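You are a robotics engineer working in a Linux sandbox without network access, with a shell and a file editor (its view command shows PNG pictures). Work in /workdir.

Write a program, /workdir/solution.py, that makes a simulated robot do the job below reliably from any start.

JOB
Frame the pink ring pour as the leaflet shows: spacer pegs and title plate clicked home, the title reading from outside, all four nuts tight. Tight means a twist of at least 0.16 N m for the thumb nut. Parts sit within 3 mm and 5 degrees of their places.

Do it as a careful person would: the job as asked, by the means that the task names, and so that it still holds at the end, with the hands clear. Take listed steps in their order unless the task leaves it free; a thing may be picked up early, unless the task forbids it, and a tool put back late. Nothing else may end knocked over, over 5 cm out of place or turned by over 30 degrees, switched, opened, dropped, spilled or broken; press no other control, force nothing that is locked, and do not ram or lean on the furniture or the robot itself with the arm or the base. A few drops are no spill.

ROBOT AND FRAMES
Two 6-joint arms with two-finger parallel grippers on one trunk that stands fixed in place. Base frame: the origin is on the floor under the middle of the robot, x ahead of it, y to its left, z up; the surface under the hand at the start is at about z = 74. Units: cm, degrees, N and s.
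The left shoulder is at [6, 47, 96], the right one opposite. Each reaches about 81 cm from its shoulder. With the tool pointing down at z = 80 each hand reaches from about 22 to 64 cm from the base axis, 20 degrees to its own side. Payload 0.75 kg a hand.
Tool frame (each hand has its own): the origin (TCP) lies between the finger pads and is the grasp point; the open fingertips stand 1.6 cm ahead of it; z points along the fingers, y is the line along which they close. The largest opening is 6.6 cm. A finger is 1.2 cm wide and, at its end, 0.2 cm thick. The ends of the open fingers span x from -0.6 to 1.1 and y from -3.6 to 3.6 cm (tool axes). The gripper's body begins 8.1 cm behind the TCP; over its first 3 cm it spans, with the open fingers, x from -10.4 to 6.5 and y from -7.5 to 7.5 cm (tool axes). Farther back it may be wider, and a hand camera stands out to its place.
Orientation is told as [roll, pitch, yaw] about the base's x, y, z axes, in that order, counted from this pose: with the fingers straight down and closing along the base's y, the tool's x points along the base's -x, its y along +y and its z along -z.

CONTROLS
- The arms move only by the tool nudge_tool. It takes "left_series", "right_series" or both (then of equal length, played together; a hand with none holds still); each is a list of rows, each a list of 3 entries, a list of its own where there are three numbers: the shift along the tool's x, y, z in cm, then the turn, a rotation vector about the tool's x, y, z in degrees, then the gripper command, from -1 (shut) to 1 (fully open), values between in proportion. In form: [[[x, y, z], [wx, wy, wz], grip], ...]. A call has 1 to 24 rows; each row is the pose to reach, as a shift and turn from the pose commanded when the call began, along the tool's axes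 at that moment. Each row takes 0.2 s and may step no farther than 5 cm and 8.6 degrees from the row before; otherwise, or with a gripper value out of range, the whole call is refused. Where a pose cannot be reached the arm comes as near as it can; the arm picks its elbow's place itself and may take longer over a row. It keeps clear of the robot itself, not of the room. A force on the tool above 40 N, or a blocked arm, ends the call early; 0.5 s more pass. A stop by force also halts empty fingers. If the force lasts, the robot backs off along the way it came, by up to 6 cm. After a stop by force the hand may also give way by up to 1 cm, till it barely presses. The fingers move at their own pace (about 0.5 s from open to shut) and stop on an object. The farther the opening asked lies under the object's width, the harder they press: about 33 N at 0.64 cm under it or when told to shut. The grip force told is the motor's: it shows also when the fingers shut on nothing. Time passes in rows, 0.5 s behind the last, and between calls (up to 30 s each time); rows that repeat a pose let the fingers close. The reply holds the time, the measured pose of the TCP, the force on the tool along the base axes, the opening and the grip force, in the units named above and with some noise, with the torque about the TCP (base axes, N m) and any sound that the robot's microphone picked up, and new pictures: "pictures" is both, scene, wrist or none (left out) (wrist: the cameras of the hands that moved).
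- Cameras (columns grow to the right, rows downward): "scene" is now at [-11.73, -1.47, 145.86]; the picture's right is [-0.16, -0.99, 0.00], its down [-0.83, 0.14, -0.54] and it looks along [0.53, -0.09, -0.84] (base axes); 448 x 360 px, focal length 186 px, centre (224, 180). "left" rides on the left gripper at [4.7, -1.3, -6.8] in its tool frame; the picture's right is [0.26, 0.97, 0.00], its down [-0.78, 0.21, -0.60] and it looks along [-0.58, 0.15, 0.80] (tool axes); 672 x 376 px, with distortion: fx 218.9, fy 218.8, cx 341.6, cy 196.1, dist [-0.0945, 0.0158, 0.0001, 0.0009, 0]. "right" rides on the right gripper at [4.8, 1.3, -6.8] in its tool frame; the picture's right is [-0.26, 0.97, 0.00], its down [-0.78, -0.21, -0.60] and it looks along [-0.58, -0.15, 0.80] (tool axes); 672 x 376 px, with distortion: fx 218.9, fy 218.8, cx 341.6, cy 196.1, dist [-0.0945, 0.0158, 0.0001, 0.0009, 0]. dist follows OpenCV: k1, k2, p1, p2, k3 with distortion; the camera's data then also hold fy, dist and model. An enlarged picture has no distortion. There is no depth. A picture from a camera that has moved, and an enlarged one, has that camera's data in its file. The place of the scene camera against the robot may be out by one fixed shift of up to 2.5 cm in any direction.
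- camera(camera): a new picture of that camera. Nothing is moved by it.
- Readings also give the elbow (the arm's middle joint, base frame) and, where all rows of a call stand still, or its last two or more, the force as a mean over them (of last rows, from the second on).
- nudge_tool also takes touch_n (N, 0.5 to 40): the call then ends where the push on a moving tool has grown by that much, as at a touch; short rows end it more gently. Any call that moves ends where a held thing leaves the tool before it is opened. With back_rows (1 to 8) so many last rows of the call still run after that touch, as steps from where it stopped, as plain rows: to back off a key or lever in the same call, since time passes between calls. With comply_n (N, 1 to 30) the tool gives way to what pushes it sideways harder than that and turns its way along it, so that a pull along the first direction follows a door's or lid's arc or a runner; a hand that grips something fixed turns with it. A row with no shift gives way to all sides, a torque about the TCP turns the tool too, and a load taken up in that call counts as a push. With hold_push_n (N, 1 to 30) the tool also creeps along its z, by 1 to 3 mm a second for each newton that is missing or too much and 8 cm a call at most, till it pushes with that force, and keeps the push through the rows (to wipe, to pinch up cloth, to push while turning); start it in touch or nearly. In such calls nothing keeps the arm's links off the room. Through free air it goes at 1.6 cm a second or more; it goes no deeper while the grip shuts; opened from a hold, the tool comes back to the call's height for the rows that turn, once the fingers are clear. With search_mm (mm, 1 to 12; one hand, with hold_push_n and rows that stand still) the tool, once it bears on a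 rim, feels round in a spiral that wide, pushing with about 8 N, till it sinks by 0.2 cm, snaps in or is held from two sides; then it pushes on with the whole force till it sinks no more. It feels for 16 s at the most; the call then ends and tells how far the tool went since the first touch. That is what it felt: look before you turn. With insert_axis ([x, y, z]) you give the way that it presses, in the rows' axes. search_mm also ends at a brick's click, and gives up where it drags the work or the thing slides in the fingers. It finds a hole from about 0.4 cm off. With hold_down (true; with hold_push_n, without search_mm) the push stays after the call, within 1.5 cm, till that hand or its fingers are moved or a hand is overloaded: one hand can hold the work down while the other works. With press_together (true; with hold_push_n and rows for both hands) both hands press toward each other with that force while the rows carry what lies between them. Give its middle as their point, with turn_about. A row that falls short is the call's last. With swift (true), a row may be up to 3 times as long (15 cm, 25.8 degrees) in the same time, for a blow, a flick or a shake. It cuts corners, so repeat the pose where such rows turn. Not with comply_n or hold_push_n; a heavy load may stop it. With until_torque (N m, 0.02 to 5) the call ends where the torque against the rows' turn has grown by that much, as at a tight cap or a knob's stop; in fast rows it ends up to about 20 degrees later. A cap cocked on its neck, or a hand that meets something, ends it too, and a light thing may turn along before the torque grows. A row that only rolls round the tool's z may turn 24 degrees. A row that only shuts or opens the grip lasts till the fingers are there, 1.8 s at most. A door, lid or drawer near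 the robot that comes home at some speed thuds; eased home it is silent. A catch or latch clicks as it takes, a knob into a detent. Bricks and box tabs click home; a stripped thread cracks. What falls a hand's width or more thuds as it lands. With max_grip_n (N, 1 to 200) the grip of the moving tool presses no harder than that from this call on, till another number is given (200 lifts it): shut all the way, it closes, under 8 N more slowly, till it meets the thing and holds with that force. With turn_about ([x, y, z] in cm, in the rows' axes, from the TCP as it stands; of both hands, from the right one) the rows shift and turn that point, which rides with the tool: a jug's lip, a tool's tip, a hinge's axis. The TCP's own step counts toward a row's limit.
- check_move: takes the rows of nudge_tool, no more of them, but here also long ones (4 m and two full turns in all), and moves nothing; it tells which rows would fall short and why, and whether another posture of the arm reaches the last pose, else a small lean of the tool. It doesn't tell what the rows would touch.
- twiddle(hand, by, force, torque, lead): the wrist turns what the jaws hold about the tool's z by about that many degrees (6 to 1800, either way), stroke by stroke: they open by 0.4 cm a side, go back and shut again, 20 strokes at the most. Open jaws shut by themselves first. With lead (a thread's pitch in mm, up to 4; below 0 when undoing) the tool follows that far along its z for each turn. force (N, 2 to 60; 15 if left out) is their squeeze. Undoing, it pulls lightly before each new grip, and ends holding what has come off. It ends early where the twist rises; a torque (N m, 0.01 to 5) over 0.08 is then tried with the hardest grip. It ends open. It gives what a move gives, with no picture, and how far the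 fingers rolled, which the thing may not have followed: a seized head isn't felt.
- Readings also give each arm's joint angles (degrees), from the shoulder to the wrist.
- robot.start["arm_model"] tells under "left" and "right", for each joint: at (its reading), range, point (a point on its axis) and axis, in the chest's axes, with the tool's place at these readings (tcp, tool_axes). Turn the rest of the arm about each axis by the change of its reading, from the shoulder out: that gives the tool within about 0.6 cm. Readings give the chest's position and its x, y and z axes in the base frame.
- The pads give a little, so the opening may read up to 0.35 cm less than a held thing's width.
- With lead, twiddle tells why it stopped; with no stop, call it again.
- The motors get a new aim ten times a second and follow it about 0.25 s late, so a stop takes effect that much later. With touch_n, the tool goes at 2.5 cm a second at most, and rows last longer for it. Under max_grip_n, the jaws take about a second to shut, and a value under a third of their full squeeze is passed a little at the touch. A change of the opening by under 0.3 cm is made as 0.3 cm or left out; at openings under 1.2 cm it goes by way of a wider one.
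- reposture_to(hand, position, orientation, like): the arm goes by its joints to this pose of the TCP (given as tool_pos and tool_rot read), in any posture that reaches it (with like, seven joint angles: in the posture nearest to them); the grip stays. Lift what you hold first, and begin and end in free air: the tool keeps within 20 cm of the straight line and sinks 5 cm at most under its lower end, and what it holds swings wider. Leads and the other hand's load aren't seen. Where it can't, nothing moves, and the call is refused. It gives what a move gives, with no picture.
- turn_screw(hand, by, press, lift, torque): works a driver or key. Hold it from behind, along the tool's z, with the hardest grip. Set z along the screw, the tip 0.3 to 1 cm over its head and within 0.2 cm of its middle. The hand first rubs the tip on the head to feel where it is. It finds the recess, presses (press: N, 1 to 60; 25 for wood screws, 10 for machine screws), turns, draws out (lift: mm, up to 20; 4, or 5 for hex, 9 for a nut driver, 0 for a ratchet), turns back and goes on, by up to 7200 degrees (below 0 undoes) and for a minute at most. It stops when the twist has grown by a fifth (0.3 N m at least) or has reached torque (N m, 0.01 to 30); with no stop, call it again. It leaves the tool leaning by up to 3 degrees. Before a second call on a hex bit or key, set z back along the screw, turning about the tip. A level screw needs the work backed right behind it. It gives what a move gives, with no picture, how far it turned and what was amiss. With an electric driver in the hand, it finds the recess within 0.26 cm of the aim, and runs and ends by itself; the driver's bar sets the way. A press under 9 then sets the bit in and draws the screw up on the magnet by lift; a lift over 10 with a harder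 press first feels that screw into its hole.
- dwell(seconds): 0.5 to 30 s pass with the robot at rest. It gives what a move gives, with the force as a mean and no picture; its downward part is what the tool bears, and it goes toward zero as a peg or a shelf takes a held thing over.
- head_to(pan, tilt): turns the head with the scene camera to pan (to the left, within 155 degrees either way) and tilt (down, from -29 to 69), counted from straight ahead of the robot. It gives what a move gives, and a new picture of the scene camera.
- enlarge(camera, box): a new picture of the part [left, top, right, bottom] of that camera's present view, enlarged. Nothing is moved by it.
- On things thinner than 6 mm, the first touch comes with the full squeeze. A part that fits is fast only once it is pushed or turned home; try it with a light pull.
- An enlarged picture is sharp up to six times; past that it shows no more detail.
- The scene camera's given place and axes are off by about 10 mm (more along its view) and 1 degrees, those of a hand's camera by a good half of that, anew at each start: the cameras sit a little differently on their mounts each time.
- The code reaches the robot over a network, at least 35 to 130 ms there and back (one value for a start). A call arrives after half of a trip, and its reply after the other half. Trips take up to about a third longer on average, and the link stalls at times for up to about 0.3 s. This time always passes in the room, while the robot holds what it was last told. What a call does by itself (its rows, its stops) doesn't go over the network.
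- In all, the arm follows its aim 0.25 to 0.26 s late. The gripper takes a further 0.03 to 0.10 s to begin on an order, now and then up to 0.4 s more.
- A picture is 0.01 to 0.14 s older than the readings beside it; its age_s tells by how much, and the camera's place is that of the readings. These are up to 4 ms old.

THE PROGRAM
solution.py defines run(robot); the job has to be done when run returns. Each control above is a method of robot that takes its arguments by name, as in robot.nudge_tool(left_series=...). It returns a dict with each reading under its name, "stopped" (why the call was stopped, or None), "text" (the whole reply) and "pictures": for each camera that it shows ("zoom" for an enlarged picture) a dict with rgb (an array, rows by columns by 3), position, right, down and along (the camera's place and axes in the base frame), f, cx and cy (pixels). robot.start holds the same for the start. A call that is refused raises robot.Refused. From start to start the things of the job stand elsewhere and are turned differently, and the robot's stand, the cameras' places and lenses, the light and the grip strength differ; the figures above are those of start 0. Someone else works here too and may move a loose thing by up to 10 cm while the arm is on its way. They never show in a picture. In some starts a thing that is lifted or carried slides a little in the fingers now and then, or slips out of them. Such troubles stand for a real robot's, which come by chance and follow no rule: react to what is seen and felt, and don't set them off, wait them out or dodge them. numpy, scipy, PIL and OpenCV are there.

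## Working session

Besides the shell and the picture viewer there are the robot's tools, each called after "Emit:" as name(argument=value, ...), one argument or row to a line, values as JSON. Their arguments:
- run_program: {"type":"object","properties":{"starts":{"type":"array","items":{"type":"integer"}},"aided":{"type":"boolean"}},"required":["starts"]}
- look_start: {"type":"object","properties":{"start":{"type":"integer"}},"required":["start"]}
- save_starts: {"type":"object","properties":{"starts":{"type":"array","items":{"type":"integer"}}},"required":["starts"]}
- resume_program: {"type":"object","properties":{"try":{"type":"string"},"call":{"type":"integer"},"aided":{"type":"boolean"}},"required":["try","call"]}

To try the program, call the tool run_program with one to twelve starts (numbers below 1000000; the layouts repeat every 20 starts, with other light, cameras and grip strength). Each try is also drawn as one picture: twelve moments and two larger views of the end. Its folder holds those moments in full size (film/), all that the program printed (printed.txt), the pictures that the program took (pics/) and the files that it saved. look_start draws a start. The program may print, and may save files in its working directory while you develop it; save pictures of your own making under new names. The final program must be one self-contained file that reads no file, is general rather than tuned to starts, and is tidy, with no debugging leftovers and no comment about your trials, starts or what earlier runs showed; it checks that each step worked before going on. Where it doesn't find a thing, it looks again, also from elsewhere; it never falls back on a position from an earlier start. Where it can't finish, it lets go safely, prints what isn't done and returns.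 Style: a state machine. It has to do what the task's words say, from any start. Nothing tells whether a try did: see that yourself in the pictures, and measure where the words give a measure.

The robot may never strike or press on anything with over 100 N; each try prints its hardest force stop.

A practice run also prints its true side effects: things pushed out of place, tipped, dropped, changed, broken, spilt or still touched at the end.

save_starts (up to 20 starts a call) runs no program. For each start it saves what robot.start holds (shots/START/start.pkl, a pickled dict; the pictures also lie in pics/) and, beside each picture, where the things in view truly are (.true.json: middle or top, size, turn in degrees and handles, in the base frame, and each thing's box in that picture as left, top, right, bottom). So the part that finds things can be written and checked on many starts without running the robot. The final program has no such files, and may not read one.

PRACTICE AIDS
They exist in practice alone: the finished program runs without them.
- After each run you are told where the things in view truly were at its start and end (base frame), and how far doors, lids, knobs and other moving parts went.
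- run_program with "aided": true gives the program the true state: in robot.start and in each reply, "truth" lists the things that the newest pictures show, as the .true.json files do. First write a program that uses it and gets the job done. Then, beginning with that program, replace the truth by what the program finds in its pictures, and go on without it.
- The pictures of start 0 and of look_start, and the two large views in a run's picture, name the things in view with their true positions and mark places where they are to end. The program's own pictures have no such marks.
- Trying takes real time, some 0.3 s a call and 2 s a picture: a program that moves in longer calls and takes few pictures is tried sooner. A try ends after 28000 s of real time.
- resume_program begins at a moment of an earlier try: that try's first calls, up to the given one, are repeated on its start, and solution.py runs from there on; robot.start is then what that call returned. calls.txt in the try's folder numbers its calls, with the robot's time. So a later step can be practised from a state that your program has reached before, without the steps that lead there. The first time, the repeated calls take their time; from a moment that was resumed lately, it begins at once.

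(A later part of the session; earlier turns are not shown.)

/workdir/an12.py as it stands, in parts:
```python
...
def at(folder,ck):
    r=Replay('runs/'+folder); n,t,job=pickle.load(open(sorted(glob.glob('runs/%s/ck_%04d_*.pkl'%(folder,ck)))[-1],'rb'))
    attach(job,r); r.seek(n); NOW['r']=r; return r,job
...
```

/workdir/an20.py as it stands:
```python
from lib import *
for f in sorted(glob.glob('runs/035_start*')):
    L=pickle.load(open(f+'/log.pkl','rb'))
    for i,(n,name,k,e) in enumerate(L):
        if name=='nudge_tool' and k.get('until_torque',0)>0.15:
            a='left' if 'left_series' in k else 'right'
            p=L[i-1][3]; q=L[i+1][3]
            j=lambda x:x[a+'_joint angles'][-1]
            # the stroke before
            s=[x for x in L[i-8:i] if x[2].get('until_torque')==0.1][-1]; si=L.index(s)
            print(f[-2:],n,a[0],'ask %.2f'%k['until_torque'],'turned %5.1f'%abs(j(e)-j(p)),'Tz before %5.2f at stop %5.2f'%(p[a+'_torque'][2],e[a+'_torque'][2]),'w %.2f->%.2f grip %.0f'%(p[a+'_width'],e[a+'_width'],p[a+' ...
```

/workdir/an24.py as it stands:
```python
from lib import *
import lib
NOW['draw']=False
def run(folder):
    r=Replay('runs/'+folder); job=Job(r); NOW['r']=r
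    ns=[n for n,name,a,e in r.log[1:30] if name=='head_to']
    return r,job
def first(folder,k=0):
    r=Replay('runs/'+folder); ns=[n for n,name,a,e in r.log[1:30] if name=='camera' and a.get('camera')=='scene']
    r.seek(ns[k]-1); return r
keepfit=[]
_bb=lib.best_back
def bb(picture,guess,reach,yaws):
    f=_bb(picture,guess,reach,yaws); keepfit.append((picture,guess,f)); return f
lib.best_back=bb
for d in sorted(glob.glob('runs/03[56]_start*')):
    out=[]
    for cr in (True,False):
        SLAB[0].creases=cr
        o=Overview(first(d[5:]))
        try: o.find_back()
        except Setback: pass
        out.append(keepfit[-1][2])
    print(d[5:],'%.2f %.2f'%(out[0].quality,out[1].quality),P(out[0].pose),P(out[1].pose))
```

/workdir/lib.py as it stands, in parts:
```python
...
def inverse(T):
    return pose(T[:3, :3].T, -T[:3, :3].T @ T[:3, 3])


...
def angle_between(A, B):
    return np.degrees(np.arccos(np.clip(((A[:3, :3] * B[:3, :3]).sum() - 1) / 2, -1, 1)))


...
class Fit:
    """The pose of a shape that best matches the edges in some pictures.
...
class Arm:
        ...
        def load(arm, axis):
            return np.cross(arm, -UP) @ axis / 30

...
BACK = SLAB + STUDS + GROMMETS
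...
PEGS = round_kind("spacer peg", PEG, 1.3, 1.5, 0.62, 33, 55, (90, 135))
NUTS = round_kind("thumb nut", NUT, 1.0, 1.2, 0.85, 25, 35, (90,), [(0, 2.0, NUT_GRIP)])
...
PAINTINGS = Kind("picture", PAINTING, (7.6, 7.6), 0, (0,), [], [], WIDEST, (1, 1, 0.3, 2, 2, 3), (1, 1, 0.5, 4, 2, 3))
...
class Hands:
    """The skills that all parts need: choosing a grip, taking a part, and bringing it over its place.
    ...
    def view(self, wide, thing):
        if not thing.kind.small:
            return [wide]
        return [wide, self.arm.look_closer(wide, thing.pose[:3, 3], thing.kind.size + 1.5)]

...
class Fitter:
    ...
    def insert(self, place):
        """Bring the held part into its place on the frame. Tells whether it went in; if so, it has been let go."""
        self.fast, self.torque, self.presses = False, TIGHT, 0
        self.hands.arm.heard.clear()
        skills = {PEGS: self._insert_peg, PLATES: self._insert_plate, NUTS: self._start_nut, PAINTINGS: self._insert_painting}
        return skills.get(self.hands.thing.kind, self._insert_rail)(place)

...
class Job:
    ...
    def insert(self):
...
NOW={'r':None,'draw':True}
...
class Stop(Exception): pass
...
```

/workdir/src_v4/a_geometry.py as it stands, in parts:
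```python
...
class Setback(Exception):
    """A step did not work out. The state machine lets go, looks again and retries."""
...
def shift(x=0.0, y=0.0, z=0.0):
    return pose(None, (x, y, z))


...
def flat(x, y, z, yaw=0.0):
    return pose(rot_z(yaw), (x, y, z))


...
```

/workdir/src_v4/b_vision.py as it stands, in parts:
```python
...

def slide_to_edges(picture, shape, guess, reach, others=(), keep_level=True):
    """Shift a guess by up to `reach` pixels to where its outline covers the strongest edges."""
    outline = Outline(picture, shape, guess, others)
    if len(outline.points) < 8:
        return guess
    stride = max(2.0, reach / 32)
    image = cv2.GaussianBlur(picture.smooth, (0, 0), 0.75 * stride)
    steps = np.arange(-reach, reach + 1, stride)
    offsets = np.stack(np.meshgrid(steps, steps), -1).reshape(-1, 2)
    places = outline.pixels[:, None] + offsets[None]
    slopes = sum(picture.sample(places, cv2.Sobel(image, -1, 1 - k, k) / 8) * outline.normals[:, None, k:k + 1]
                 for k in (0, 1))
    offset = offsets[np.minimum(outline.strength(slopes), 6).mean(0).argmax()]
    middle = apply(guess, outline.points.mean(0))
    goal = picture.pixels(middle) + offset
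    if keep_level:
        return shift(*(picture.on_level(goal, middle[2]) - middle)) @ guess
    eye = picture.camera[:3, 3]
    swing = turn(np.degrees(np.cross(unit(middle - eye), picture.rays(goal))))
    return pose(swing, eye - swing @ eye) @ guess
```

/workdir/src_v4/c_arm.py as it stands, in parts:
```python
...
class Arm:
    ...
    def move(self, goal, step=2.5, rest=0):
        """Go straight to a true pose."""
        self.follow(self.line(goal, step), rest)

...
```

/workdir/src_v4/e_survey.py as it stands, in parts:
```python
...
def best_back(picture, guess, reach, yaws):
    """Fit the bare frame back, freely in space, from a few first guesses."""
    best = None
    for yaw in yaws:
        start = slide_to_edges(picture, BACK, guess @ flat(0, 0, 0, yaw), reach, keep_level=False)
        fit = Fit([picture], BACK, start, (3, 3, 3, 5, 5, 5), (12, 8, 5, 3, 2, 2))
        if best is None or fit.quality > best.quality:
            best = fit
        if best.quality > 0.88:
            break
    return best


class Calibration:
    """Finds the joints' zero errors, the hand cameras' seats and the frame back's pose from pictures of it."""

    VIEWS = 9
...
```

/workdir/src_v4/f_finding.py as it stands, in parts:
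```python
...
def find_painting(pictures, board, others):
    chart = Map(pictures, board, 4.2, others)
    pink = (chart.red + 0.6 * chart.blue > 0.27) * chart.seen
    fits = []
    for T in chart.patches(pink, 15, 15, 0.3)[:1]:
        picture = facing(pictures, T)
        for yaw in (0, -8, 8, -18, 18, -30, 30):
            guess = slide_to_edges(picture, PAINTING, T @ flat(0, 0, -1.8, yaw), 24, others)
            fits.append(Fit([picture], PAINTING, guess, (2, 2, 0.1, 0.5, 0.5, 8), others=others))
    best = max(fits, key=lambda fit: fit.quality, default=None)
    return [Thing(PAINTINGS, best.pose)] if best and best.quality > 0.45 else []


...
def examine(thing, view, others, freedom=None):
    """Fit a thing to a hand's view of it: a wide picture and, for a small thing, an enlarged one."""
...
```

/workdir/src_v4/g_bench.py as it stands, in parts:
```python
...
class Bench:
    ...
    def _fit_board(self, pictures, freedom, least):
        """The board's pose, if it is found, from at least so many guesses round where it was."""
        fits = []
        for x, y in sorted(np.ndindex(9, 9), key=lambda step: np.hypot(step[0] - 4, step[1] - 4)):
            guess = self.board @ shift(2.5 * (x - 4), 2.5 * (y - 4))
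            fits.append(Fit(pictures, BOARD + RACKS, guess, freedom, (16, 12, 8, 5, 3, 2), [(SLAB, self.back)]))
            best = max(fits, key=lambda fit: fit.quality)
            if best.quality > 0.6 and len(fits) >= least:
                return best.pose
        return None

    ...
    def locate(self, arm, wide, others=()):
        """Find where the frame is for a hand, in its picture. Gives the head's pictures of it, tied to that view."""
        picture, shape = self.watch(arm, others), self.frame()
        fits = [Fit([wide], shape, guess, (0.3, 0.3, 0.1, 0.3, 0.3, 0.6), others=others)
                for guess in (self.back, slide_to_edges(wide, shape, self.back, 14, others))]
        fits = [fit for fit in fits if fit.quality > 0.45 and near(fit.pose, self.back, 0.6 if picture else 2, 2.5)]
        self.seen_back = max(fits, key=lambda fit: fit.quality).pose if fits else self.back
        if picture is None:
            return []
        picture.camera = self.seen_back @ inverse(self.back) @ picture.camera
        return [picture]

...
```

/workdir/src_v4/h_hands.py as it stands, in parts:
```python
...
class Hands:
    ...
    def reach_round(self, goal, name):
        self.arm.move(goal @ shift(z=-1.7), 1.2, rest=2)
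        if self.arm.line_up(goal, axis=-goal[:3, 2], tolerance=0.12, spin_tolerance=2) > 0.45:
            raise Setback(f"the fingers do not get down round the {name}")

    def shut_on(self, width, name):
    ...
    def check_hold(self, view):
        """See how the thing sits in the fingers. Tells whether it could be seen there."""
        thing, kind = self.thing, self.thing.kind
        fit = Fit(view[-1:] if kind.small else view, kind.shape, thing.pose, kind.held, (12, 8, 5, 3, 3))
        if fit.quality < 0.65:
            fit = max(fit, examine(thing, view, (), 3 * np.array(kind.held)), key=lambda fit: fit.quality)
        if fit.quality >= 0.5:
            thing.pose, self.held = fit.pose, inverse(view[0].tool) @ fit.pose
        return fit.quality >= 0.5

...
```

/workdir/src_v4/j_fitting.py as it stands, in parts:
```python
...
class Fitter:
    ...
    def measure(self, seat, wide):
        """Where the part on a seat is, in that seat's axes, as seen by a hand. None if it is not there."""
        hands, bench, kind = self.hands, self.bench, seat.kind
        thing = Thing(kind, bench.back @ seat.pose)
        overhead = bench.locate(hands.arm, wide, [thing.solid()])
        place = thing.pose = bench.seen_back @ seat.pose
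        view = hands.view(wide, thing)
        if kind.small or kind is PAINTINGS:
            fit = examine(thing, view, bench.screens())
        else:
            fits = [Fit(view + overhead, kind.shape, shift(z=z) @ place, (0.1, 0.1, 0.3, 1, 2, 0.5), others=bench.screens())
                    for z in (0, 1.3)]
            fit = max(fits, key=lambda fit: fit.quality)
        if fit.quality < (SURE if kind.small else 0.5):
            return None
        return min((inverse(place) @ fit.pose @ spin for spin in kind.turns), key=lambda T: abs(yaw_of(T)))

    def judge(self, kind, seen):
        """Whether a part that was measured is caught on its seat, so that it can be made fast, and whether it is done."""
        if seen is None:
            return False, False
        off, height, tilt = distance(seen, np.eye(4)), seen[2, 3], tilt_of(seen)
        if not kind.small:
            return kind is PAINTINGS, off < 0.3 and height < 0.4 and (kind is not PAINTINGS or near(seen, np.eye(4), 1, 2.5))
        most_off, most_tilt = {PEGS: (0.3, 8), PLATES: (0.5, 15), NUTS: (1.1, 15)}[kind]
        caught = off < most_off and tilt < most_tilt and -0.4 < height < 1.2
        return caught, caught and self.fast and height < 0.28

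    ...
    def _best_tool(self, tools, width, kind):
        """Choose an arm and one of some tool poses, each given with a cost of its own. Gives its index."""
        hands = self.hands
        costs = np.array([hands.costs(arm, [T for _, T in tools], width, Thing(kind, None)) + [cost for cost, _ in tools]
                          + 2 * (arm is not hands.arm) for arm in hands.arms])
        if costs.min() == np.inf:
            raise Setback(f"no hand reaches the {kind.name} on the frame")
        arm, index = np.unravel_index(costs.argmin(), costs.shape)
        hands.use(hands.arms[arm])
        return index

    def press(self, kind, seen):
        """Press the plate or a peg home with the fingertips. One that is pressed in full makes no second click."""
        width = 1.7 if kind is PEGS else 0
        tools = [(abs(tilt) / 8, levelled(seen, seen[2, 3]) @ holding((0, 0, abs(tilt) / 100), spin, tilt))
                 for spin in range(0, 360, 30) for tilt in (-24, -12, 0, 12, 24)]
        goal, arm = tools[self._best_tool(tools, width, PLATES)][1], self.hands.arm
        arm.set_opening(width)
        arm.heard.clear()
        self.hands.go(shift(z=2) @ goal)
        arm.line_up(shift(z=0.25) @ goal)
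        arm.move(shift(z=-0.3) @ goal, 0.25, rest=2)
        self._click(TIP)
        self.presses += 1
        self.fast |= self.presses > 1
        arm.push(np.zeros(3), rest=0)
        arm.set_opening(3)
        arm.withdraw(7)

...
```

```bash
cd /workdir; sed -i "s/035_start/036_start/" an20.py; python3 an20.py | cut -c1-150; grep -h "heard" runs/036_start*/out.txt | sed 's/.*heard: //' | sort | uniq -c
```

```text
23 563 r ask 0.22 turned  15.2 Tz before  0.01 at stop -0.08 w 1.77->1.77 grip 32 | snug after 158.6 Tz -0.27  the torque grew by th
23 653 r ask 0.22 turned   9.1 Tz before -0.03 at stop -0.11 w 1.74->1.74 grip 32 | snug after 115.0 Tz -0.22  the torque grew by th
23 741 r ask 0.22 turned  11.9 Tz before -0.14 at stop -0.13 w 1.74->1.77 grip 32 | snug after 127.0 Tz -0.26  the torque grew by th
23 900 r ask 0.22 turned  11.0 Tz before -0.08 at stop -0.12 w 1.74->1.77 grip 32 | snug after 107.3 Tz -0.26  the torque grew by th
27 592 r ask 0.22 turned  14.4 Tz before -0.06 at stop -0.17 w 1.76->1.76 grip 26 | snug after 116.0 Tz -0.20  the torque grew by th
27 806 r ask 0.22 turned   7.8 Tz before -0.06 at stop -0.12 w 1.76->1.76 grip 26 | snug after 106.0 Tz -0.25  the torque grew by th
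27 897 r ask 0.22 turned  15.2 Tz before  0.01 at stop -0.17 w 1.76->1.76 grip 26 | snug after 132.1 Tz -0.25  the torque grew by th
27 1039 r ask 0.22 turned  38.4 Tz before  0.04 at stop  0.14 w 1.76->1.66 grip 26 | snug after  98.4 Tz -0.21 
27 1060 r ask 0.21 turned   5.9 Tz before -0.01 at stop -0.08 w 1.76->1.76 grip 26 | snug after  15.3 Tz -0.34  the torque grew by th
28 513 r ask 0.22 turned   7.3 Tz before -0.03 at stop -0.12 w 1.74->1.76 grip 34 | snug after 126.5 Tz -0.27  the torque grew by th
28 690 r ask 0.22 turned  18.7 Tz before  0.00 at stop -0.15 w 1.74->1.74 grip 33 | snug after 138.6 Tz -0.19  the torque grew by th
28 777 r ask 0.22 turned  13.6 Tz before  0.00 at stop -0.08 w 1.74->1.76 grip 33 | snug after  92.3 Tz -0.26  the torque grew by th
28 943 r ask 0.22 turned  12.0 Tz before -0.12 at stop -0.08 w 1.74->1.76 grip 32 | snug after 149.1 Tz -0.26  the torque grew by th
31 545 r ask 0.22 turned   7.5 Tz before -0.07 at stop -0.09 w 1.75->1.75 grip 31 | snug after 121.9 Tz -0.27  the torque grew by th
31 705 r ask 0.22 turned   6.8 Tz before  0.00 at stop -0.10 w 1.75->1.75 grip 31 | snug after  93.3 Tz -0.21  the torque grew by th
31 793 r ask 0.22 turned  12.9 Tz before -0.13 at stop -0.08 w 1.75->1.75 grip 31 | snug after 139.4 Tz -0.20  the torque grew by th
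31 954 r ask 0.22 turned  10.8 Tz before  0.00 at stop -0.15 w 1.75->1.75 grip 31 | snug after 123.0 Tz -0.15  the torque grew by th
32 556 r ask 0.22 turned  14.0 Tz before -0.02 at stop -0.08 w 1.76->1.76 grip 32 | snug after 117.5 Tz -0.16  the torque grew by th
32 647 r ask 0.22 turned   6.6 Tz before -0.11 at stop -0.10 w 1.76->1.76 grip 32 | snug after 100.9 Tz -0.25  the torque grew by th
32 810 r ask 0.22 turned  17.3 Tz before -0.03 at stop -0.10 w 1.76->1.76 grip 32 | snug after 119.6 Tz -0.15  the torque grew by th
32 897 r ask 0.22 turned   6.2 Tz before -0.03 at stop -0.13 w 1.76->1.76 grip 32 | snug after 102.6 Tz -0.24  the torque grew by th
33 548 r ask 0.22 turned   6.6 Tz before  0.02 at stop -0.11 w 1.76->1.76 grip 27 | snug after 113.8 Tz -0.22  the torque grew by th
33 663 r ask 0.22 turned  18.1 Tz before -0.05 at stop -0.10 w 1.76->1.78 grip 27 | snug after 122.8 Tz -0.20  the torque grew by th
33 748 r ask 0.22 turned  13.0 Tz before -0.17 at stop -0.18 w 1.76->1.78 grip 27 | snug after 104.7 Tz -0.24  the torque grew by th
33 924 r ask 0.22 turned   8.5 Tz before  0.00 at stop -0.07 w 1.76->1.78 grip 27 | snug after 109.9 Tz -0.25  the torque grew by th
36 606 r ask 0.22 turned  11.1 Tz before  0.00 at stop -0.03 w 1.74->1.77 grip 33 | snug after 119.5 Tz -0.28  the torque grew by th
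36 695 r ask 0.22 turned  14.6 Tz before -0.03 at stop -0.09 w 1.74->1.77 grip 33 | snug after 129.8 Tz -0.25  the torque grew by th
36 846 r ask 0.22 turned   7.5 Tz before -0.13 at stop -0.13 w 1.74->1.74 grip 33 | snug after 111.2 Tz -0.30  the torque grew by th
36 935 r ask 0.22 turned  12.7 Tz before -0.01 at stop -0.12 w 1.74->1.77 grip 33 | snug after 128.7 Tz -0.18  the torque grew by th
39 592 r ask 0.22 turned  12.2 Tz before -0.03 at stop -0.09 w 1.76->1.76 grip 33 | snug after 121.0 Tz -0.23  the torque grew by th
39 761 r ask 0.22 turned  10.6 Tz before -0.04 at stop -0.09 w 1.76->1.76 grip 33 | snug after 157.0 Tz -0.18  the torque grew by th
39 842 r ask 0.22 turned  11.9 Tz before -0.01 at stop -0.10 w 1.76->1.76 grip 33 | snug after  89.9 Tz -0.20  the torque grew by th
39 1008 r ask 0.22 turned   9.7 Tz before -0.08 at stop -0.11 w 1.76->1.76 grip 33 | snug after 102.0 Tz -0.27  the torque grew by th
42 559 r ask 0.22 turned  10.8 Tz before -0.03 at stop -0.13 w 1.74->1.77 grip 33 | snug after 117.1 Tz -0.21  the torque grew by th
42 643 r ask 0.22 turned   7.3 Tz before  0.00 at stop -0.20 w 1.77->1.77 grip 33 | snug after  35.3 Tz -0.28  the torque grew by th
42 892 r ask 0.22 turned  11.8 Tz before -0.02 at stop -0.12 w 1.74->1.77 grip 33 | snug after 140.7 Tz -0.23  the torque grew by th
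42 981 r ask 0.22 turned  13.7 Tz before  0.04 at stop -0.11 w 1.74->1.77 grip 33 | snug after 101.9 Tz -0.20  the torque grew by th
45 678 r ask 0.22 turned  18.1 Tz before -0.03 at stop -0.11 w 1.76->1.76 grip 28 | snug after 108.2 Tz -0.17  the torque grew by th
45 764 l ask 0.22 turned  14.2 Tz before -0.09 at stop -0.05 w 1.76->1.76 grip 28 | snug after 107.5 Tz -0.27 the torque grew by the
45 925 r ask 0.22 turned   6.6 Tz before -0.16 at stop -0.15 w 1.76->1.76 grip 27 | snug after 109.6 Tz -0.27  the torque grew by th
45 1111 r ask 0.22 turned   7.4 Tz before -0.08 at stop -0.11 w 1.76->1.76 grip 28 | snug after 138.2 Tz -0.28  the torque grew by th
55 572 r ask 0.22 turned  12.7 Tz before -0.09 at stop -0.13 w 1.75->1.76 grip 33 | snug after 115.5 Tz -0.30  the torque grew by th
55 757 r ask 0.22 turned  12.1 Tz before -0.11 at stop -0.20 w 1.75->1.75 grip 32 | snug after 124.1 Tz -0.20  the torque grew by th
55 848 r ask 0.22 turned  13.3 Tz before -0.12 at stop -0.10 w 1.75->1.76 grip 32 | snug after 146.6 Tz -0.23  the torque grew by th
55 1025 r ask 0.22 turned  12.7 Tz before -0.12 at stop -0.14 w 1.75->1.76 grip 33 | snug after 116.5 Tz -0.24  the torque grew by th
58 588 r ask 0.22 turned  11.7 Tz before -0.12 at stop -0.14 w 1.74->1.74 grip 33 | snug after 123.6 Tz -0.23  the torque grew by th
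58 695 l ask 0.22 turned   8.3 Tz before -0.15 at stop -0.14 w 1.74->1.74 grip 34 | snug after 157.5 Tz -0.20 the torque grew by the
58 860 r ask 0.22 turned   9.1 Tz before  0.01 at stop -0.16 w 1.77->1.77 grip 33 | snug after  98.2 Tz -0.24  the torque grew by th
58 1044 l ask 0.22 turned  13.5 Tz before -0.10 at stop -0.15 w 1.77->1.77 grip 33 | snug after  63.7 Tz -0.20 the torque grew by the
     60 snap
```

```bash
cd /workdir; cat > an26.py <<'EOF'
from an12 import *
import lib, io, contextlib
NOW['draw']=False
rows=[]
def check_hold(h,view):
    t=h.thing; k=t.kind; out=[]
    v=view[-1:] if k.small else view
    for reaches in ((12,8,5,3,3),(6,4,3,3),(3,3,3)):
        f=Fit(v,k.shape,t.pose,k.held,reaches); d=inverse(view[0].tool)@f.pose
        out.append(np.r_[f.quality,d[:3,3]-h.held[:3,3],angle_between(d,h.held)])
    rows.append((NOW['tag'],k.name,np.array(out))); raise Stop()
Hands.check_hold=check_hold
for d in sorted(glob.glob('runs/03[56]_start*'))[int(sys.argv[1])::2]:
    for f in sorted(glob.glob(d+'/ck_*_insert.pkl')):
        n=int(f.split('ck_')[1][:4]); NOW['tag']=(d[5:],n)
        with contextlib.redirect_stdout(io.StringIO()):
            try:
                _,_,j=pickle.load(open(f,'rb'))
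                if j.hands.thing.kind in (PEGS,NUTS,PAINTINGS) or j.tries: continue
                r,job=at(d[5:],n); job.insert()
            except (Stop,SystemExit,Setback): pass
pickle.dump(rows,open('v/an26_%s.pkl'%sys.argv[1],'wb'))
EOF
(python3 an26.py 0 & python3 an26.py 1; wait); python3 - <<'EOF'
import pickle,numpy as np
np.set_printoptions(precision=2,suppress=True,linewidth=220)
R=sum((pickle.load(open('/workdir/v/an26_%d.pkl'%k,'rb')) for k in (0,1)),[])
for r in R:
    if r[1]=='title plate' or abs(r[2][0,1:4]).max()>0.27: print(r[0][0][1:3],r[0][0][-2:],r[0][1],r[1][:7],*r[2])
EOF
```

```text
35 20 984 title p [ 0.91  0.   -0.11 -0.05  4.82] [ 0.85  0.07 -0.02 -0.17  5.65] [ 0.66 -0.03 -0.07  0.03  2.47]
35 25 260 drilled [ 0.8  -0.05 -0.    0.31  0.54] [ 0.8  -0.05 -0.    0.31  0.55] [ 0.47 -0.1   0.01  0.07  0.56]
35 29 462 lower r [ 0.82  0.27  0.04 -0.23  0.87] [ 0.79 -0.01 -0.03  0.    0.57] [ 0.81  0.05 -0.03 -0.04  0.7 ]
35 29 1046 title p [ 0.83  0.06 -0.06 -0.11  3.59] [ 0.83  0.06 -0.06 -0.11  3.52] [ 0.84  0.06 -0.06 -0.13  3.18]
35 34 1181 title p [ 0.92  0.03 -0.24  0.07  3.66] [ 0.62 -0.05 -0.27  0.31  4.67] [ 0.38 -0.08 -0.19  0.15  2.19]
35 37 997 title p [ 0.9  -0.01  0.03 -0.    0.93] [ 0.9  -0.01  0.03 -0.    0.94] [ 0.73  0.06  0.03 -0.03  1.76]
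36 23 921 title p [ 1.   -0.02  0.03  0.1   2.74] [ 1.   -0.02  0.03  0.11  2.83] [ 1.   -0.02  0.03  0.11  2.82]
36 28 960 title p [ 1.   -0.07  0.01  0.07  1.81] [ 1.   -0.07  0.01  0.07  1.84] [ 1.   -0.07  0.01  0.07  1.85]
36 32 361 upper r [0.54 0.29 0.11 0.03 2.56] [ 0.43  0.21  0.06 -0.1   1.13] [ 0.42  0.19  0.05 -0.09  0.88]
36 32 917 title p [ 0.9   0.02 -0.02  0.06  3.39] [ 0.9   0.02 -0.02  0.06  3.39] [ 0.9   0.02 -0.02  0.06  3.38]
36 36 273 drilled [ 0.81  0.07 -0.03 -0.36  2.09] [ 0.8   0.11 -0.1  -0.26  0.67] [ 0.59  0.11 -0.07 -0.07  0.69]
36 36 951 title p [ 0.72  0.03  0.02 -0.33  1.54] [ 0.7   0.03  0.02 -0.33  1.64] [ 0.64  0.1  -0.02 -0.19  3.2 ]
36 42 384 upper r [ 0.75  0.05 -0.06  0.28  0.59] [ 0.75  0.05 -0.06  0.28  0.59] [ 0.75  0.01 -0.05  0.24  0.68]
36 42 1002 title p [ 0.95 -0.15  0.13  0.36 19.78] [ 0.94 -0.15  0.13  0.36 19.81] [ 0.6  -0.1   0.01  0.15  1.09]
36 55 1043 title p [ 0.93 -0.    0.02 -0.03  0.63] [ 0.93 -0.    0.02 -0.03  0.63] [ 0.93 -0.    0.02 -0.04  0.69]
35 21 279 drilled [ 0.87 -0.07  0.05 -0.28  0.76] [ 0.86 -0.08  0.03 -0.22  0.51] [ 0.84 -0.08  0.02 -0.22  0.46]
35 21 1112 title p [ 0.78  0.14  0.1  -0.43  4.33] [ 0.7  -0.04  0.11 -0.1   3.57] [ 0.65  0.27  0.09 -0.43  2.61]
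35 24 1085 title p [ 0.88 -0.01 -0.    0.07  0.99] [ 0.88 -0.01 -0.    0.08  0.91] [ 0.85 -0.01 -0.    0.09  0.93]
35 26 334 drilled [0.76 0.22 0.01 0.36 4.33] [ 0.61  0.09  0.01 -0.04  2.18] [ 0.47 -0.01  0.06 -0.12  0.58]
35 30 430 upper r [ 0.78  0.3  -0.02 -0.23  0.74] [ 0.79  0.29 -0.02 -0.23  0.74] [0.58 0.02 0.   0.01 0.13]
36 27 271 drilled [ 0.78 -0.05 -0.01  0.33  0.35] [ 0.79 -0.05 -0.01  0.32  0.36] [ 0.78 -0.06 -0.    0.32  0.36]
36 27 1083 title p [ 0.81  0.34  0.19 -1.33  3.33] [ 0.59 -0.07 -0.11  0.02  3.08] [ 0.08 -0.07  0.04 -0.    0.78]
36 27 1185 title p [ 0.96  0.02 -0.07 -0.01  0.75] [ 0.94  0.02 -0.07 -0.02  0.74] [ 0.96  0.02 -0.07 -0.01  0.78]
36 31 972 title p [ 0.82 -0.02 -0.24 -0.04  2.64] [ 0.91 -0.02 -0.   -0.04  2.57] [ 0.9  -0.02 -0.01 -0.04  2.54]
36 33 941 title p [0.88 0.01 0.01 0.04 4.36] [0.88 0.01 0.01 0.04 4.35] [ 0.79  0.03  0.02 -0.07  1.29]
36 39 229 drilled [ 0.68 -0.02  0.08 -0.52  1.19] [ 0.77  0.    0.03 -0.44  0.59] [ 0.47  0.02  0.03 -0.14  0.6 ]
36 39 313 drilled [ 0.88  0.03  0.1  -0.53  1.38] [ 0.88  0.03  0.1  -0.53  1.38] [ 0.65  0.02  0.06 -0.28  0.79]
36 39 1026 title p [ 0.88  0.03 -0.   -0.04  2.72] [ 0.89  0.03 -0.   -0.03  2.69] [ 0.9   0.03 -0.   -0.04  2.32]
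36 45 463 upper r [ 0.76  0.15 -0.04 -0.3   1.  ] [ 0.75  0.15 -0.04 -0.3   1.04] [ 0.76  0.15 -0.02 -0.28  1.14]
36 45 1138 title p [ 0.94  0.01 -0.15 -0.1   2.15] [ 0.94  0.01 -0.15 -0.1   2.16] [ 0.23 -0.09 -0.02  0.11  1.39]
36 58 302 drilled [0.82 0.22 0.06 0.51 3.81] [ 0.52 -0.02  0.06 -0.14  0.9 ] [ 0.51 -0.01  0.05 -0.11  0.42]
36 58 1068 title p [ 0.81 -0.07  0.05  0.15  3.74] [ 0.82 -0.07  0.06  0.15  3.79] [ 0.82 -0.07  0.06  0.15  3.81]
```

```bash
cd /workdir; python3 - <<'EOF'
def sub(path, old, new):
    s=open(path).read(); assert s.count(old)==1, (path, old, s.count(old)); open(path,'w').write(s.replace(old,new))
sub('src/e_survey.py', '''    """Fit the bare frame back, freely in space, from a few first guesses."""
    best = None
    for yaw in yaws:
        start = slide_to_edges(picture, BACK, guess @ flat(0, 0, 0, yaw), reach, keep_level=False)
        fit = Fit([picture], BACK, start, (3, 3, 3, 5, 5, 5), (12, 8, 5, 3, 2, 2))
        if best is None or fit.quality > best.quality:
            best = fit
        if best.quality > 0.88:
            break
    return best
''', '''    """Fit the bare frame back, freely in space, from a few first guesses.

    Its near side and its shadow make edges close together, so the best fit is also tried from a little way off.
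    """
    freedom, fits = (3, 3, 3, 5, 5, 5), []
    for yaw in yaws:
        start = slide_to_edges(picture, BACK, guess @ flat(0, 0, 0, yaw), reach, keep_level=False)
        fits.append(Fit([picture], BACK, start, freedom, (12, 8, 5, 3, 2, 2)))
        if fits[-1].quality > 0.88:
            break
    for x, y in ((0.3, 0), (0.55, 0), (-0.3, 0), (0, 0.3), (0, -0.3)):
        if best_fit(fits).quality < 0.92:
            fits.append(Fit([picture], BACK, best_fit(fits).pose @ shift(x, y), freedom, (4, 3, 2, 2)))
    return best_fit(fits)
''')
sub('src/b_vision.py', '''def slide_to_edges(''', '''def best_fit(fits):
    return max(fits, key=lambda fit: fit.quality, default=None)


def slide_to_edges(''')
sub('src/f_finding.py', 'best = max(fits, key=lambda fit: fit.quality, default=None)', 'best = best_fit(fits)')
sub('src/g_bench.py', '''            best = max(fits, key=lambda fit: fit.quality)
''', '''            best = best_fit(fits)
''')
sub('src/g_bench.py', 'max(fits, key=lambda fit: fit.quality).pose if fits', 'best_fit(fits).pose if fits')
sub('src/j_fitting.py', '''            fit = max(fits, key=lambda fit: fit.quality)
''', '''            fit = best_fit(fits)
''')
sub('src/j_fitting.py', 'for tilt in (-24, -12, 0, 12, 24)]\n        goal, arm', 'for tilt in range(-36, 37, 12)]\n        goal, arm')
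sub('src/j_fitting.py', 'PEGS: (0.3, 8)', 'PEGS: (0.22, 6.5)')
sub('src/j_fitting.py', 'raise Setback(f"no hand reaches the {kind.name} on the frame")', 'raise Setback("no hand reaches that place on the frame")')
sub('src/h_hands.py', '''spin_tolerance=2) > 0.45:
''', '''spin_tolerance=2) > 0.45:
            self.arm.move(goal @ shift(z=-2), 0.8)
''')
sub('src/h_hands.py', '''        fit = Fit(view[-1:] if kind.small else view, kind.shape, thing.pose, kind.held, (12, 8, 5, 3, 3))
        if fit.quality < 0.65:
            fit = max(fit, examine(thing, view, (), 3 * np.array(kind.held)), key=lambda fit: fit.quality)
''', '''
        def likelihood(fit):
            return fit.quality - np.linalg.norm((fit.pose - thing.pose)[:3, 3]) / 4

        fit = max((Fit(view[-1:] if kind.small else view, kind.shape, thing.pose, kind.held, reaches)
                   for reaches in ((12, 8, 5, 3, 3), (6, 4, 3, 3))), key=likelihood)
        if fit.quality < 0.65:
            fit = max(fit, examine(thing, view, (), 3 * np.array(kind.held)), key=likelihood)
''')
EOF
./mk.sh x1.py; sed -i 's/for cr in (True,False):/for cr in (True,True):/' an24.py; python3 an24.py | cut -c1-60
```

```text
035_start20 0.95 0.95 [ 46.28 -11.37  73.42  -0.11   0.61] [
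035_start21 0.88 0.88 [45.25 10.38 72.24  0.84  0.55] [45.25
035_start22 0.89 0.89 [47.   -5.16 73.81 -0.25  0.47] [47.  
035_start24 0.97 0.97 [51.21 -7.95 74.56  2.1   0.71] [51.21
035_start25 0.95 0.95 [50.42  3.66 76.11  0.25  0.62] [50.42
035_start26 0.95 0.95 [51.39 -7.9  75.05 -0.7   0.55] [51.39
035_start29 0.95 0.95 [47.98 -8.55 72.57 -0.    0.89] [47.98
035_start30 0.93 0.93 [48.38 -7.96 74.41  0.39  0.88] [48.38
035_start34 0.96 0.96 [44.1   4.23 75.24  0.32  0.74] [44.1 
035_start35 0.91 0.91 [51.33  4.97 73.37  0.18  0.46] [51.33
035_start37 0.95 0.95 [47.67 -6.16 73.39  0.29  0.67] [47.67
035_start38 0.93 0.93 [52.84  8.68 73.1   0.07  0.96] [52.84
036_start23 0.95 0.95 [44.85 -5.29 74.77 -0.17  0.32] [44.85
036_start27 0.95 0.95 [47.08 -7.16 74.79 -0.23  1.21] [47.08
036_start28 0.95 0.95 [43.68  2.24 74.64 -0.4   0.73] [43.68
036_start31 0.90 0.90 [47.11  1.57 72.15 -0.73  1.11] [47.11
036_start32 0.92 0.92 [47.51  3.11 73.71 -1.17  0.91] [47.51
036_start33 0.97 0.97 [ 48.12 -10.66  73.65  -0.01   0.93] [
036_start36 0.96 0.96 [46.15 -5.73 76.44  0.06  0.34] [46.15
036_start39 0.93 0.93 [47.26  3.57 73.01  0.8   1.12] [47.26
036_start42 0.93 0.93 [47.72 -6.42 74.07  0.29  0.62] [47.72
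036_start45 0.96 0.96 [50.92  2.2  72.05  0.2   0.84] [50.92
036_start55 0.92 0.92 [52.22  3.78 73.83  0.07  0.2 ] [52.22
036_start58 0.87 0.87 [52.03 10.87 73.82  0.78  1.2 ] [52.03
```

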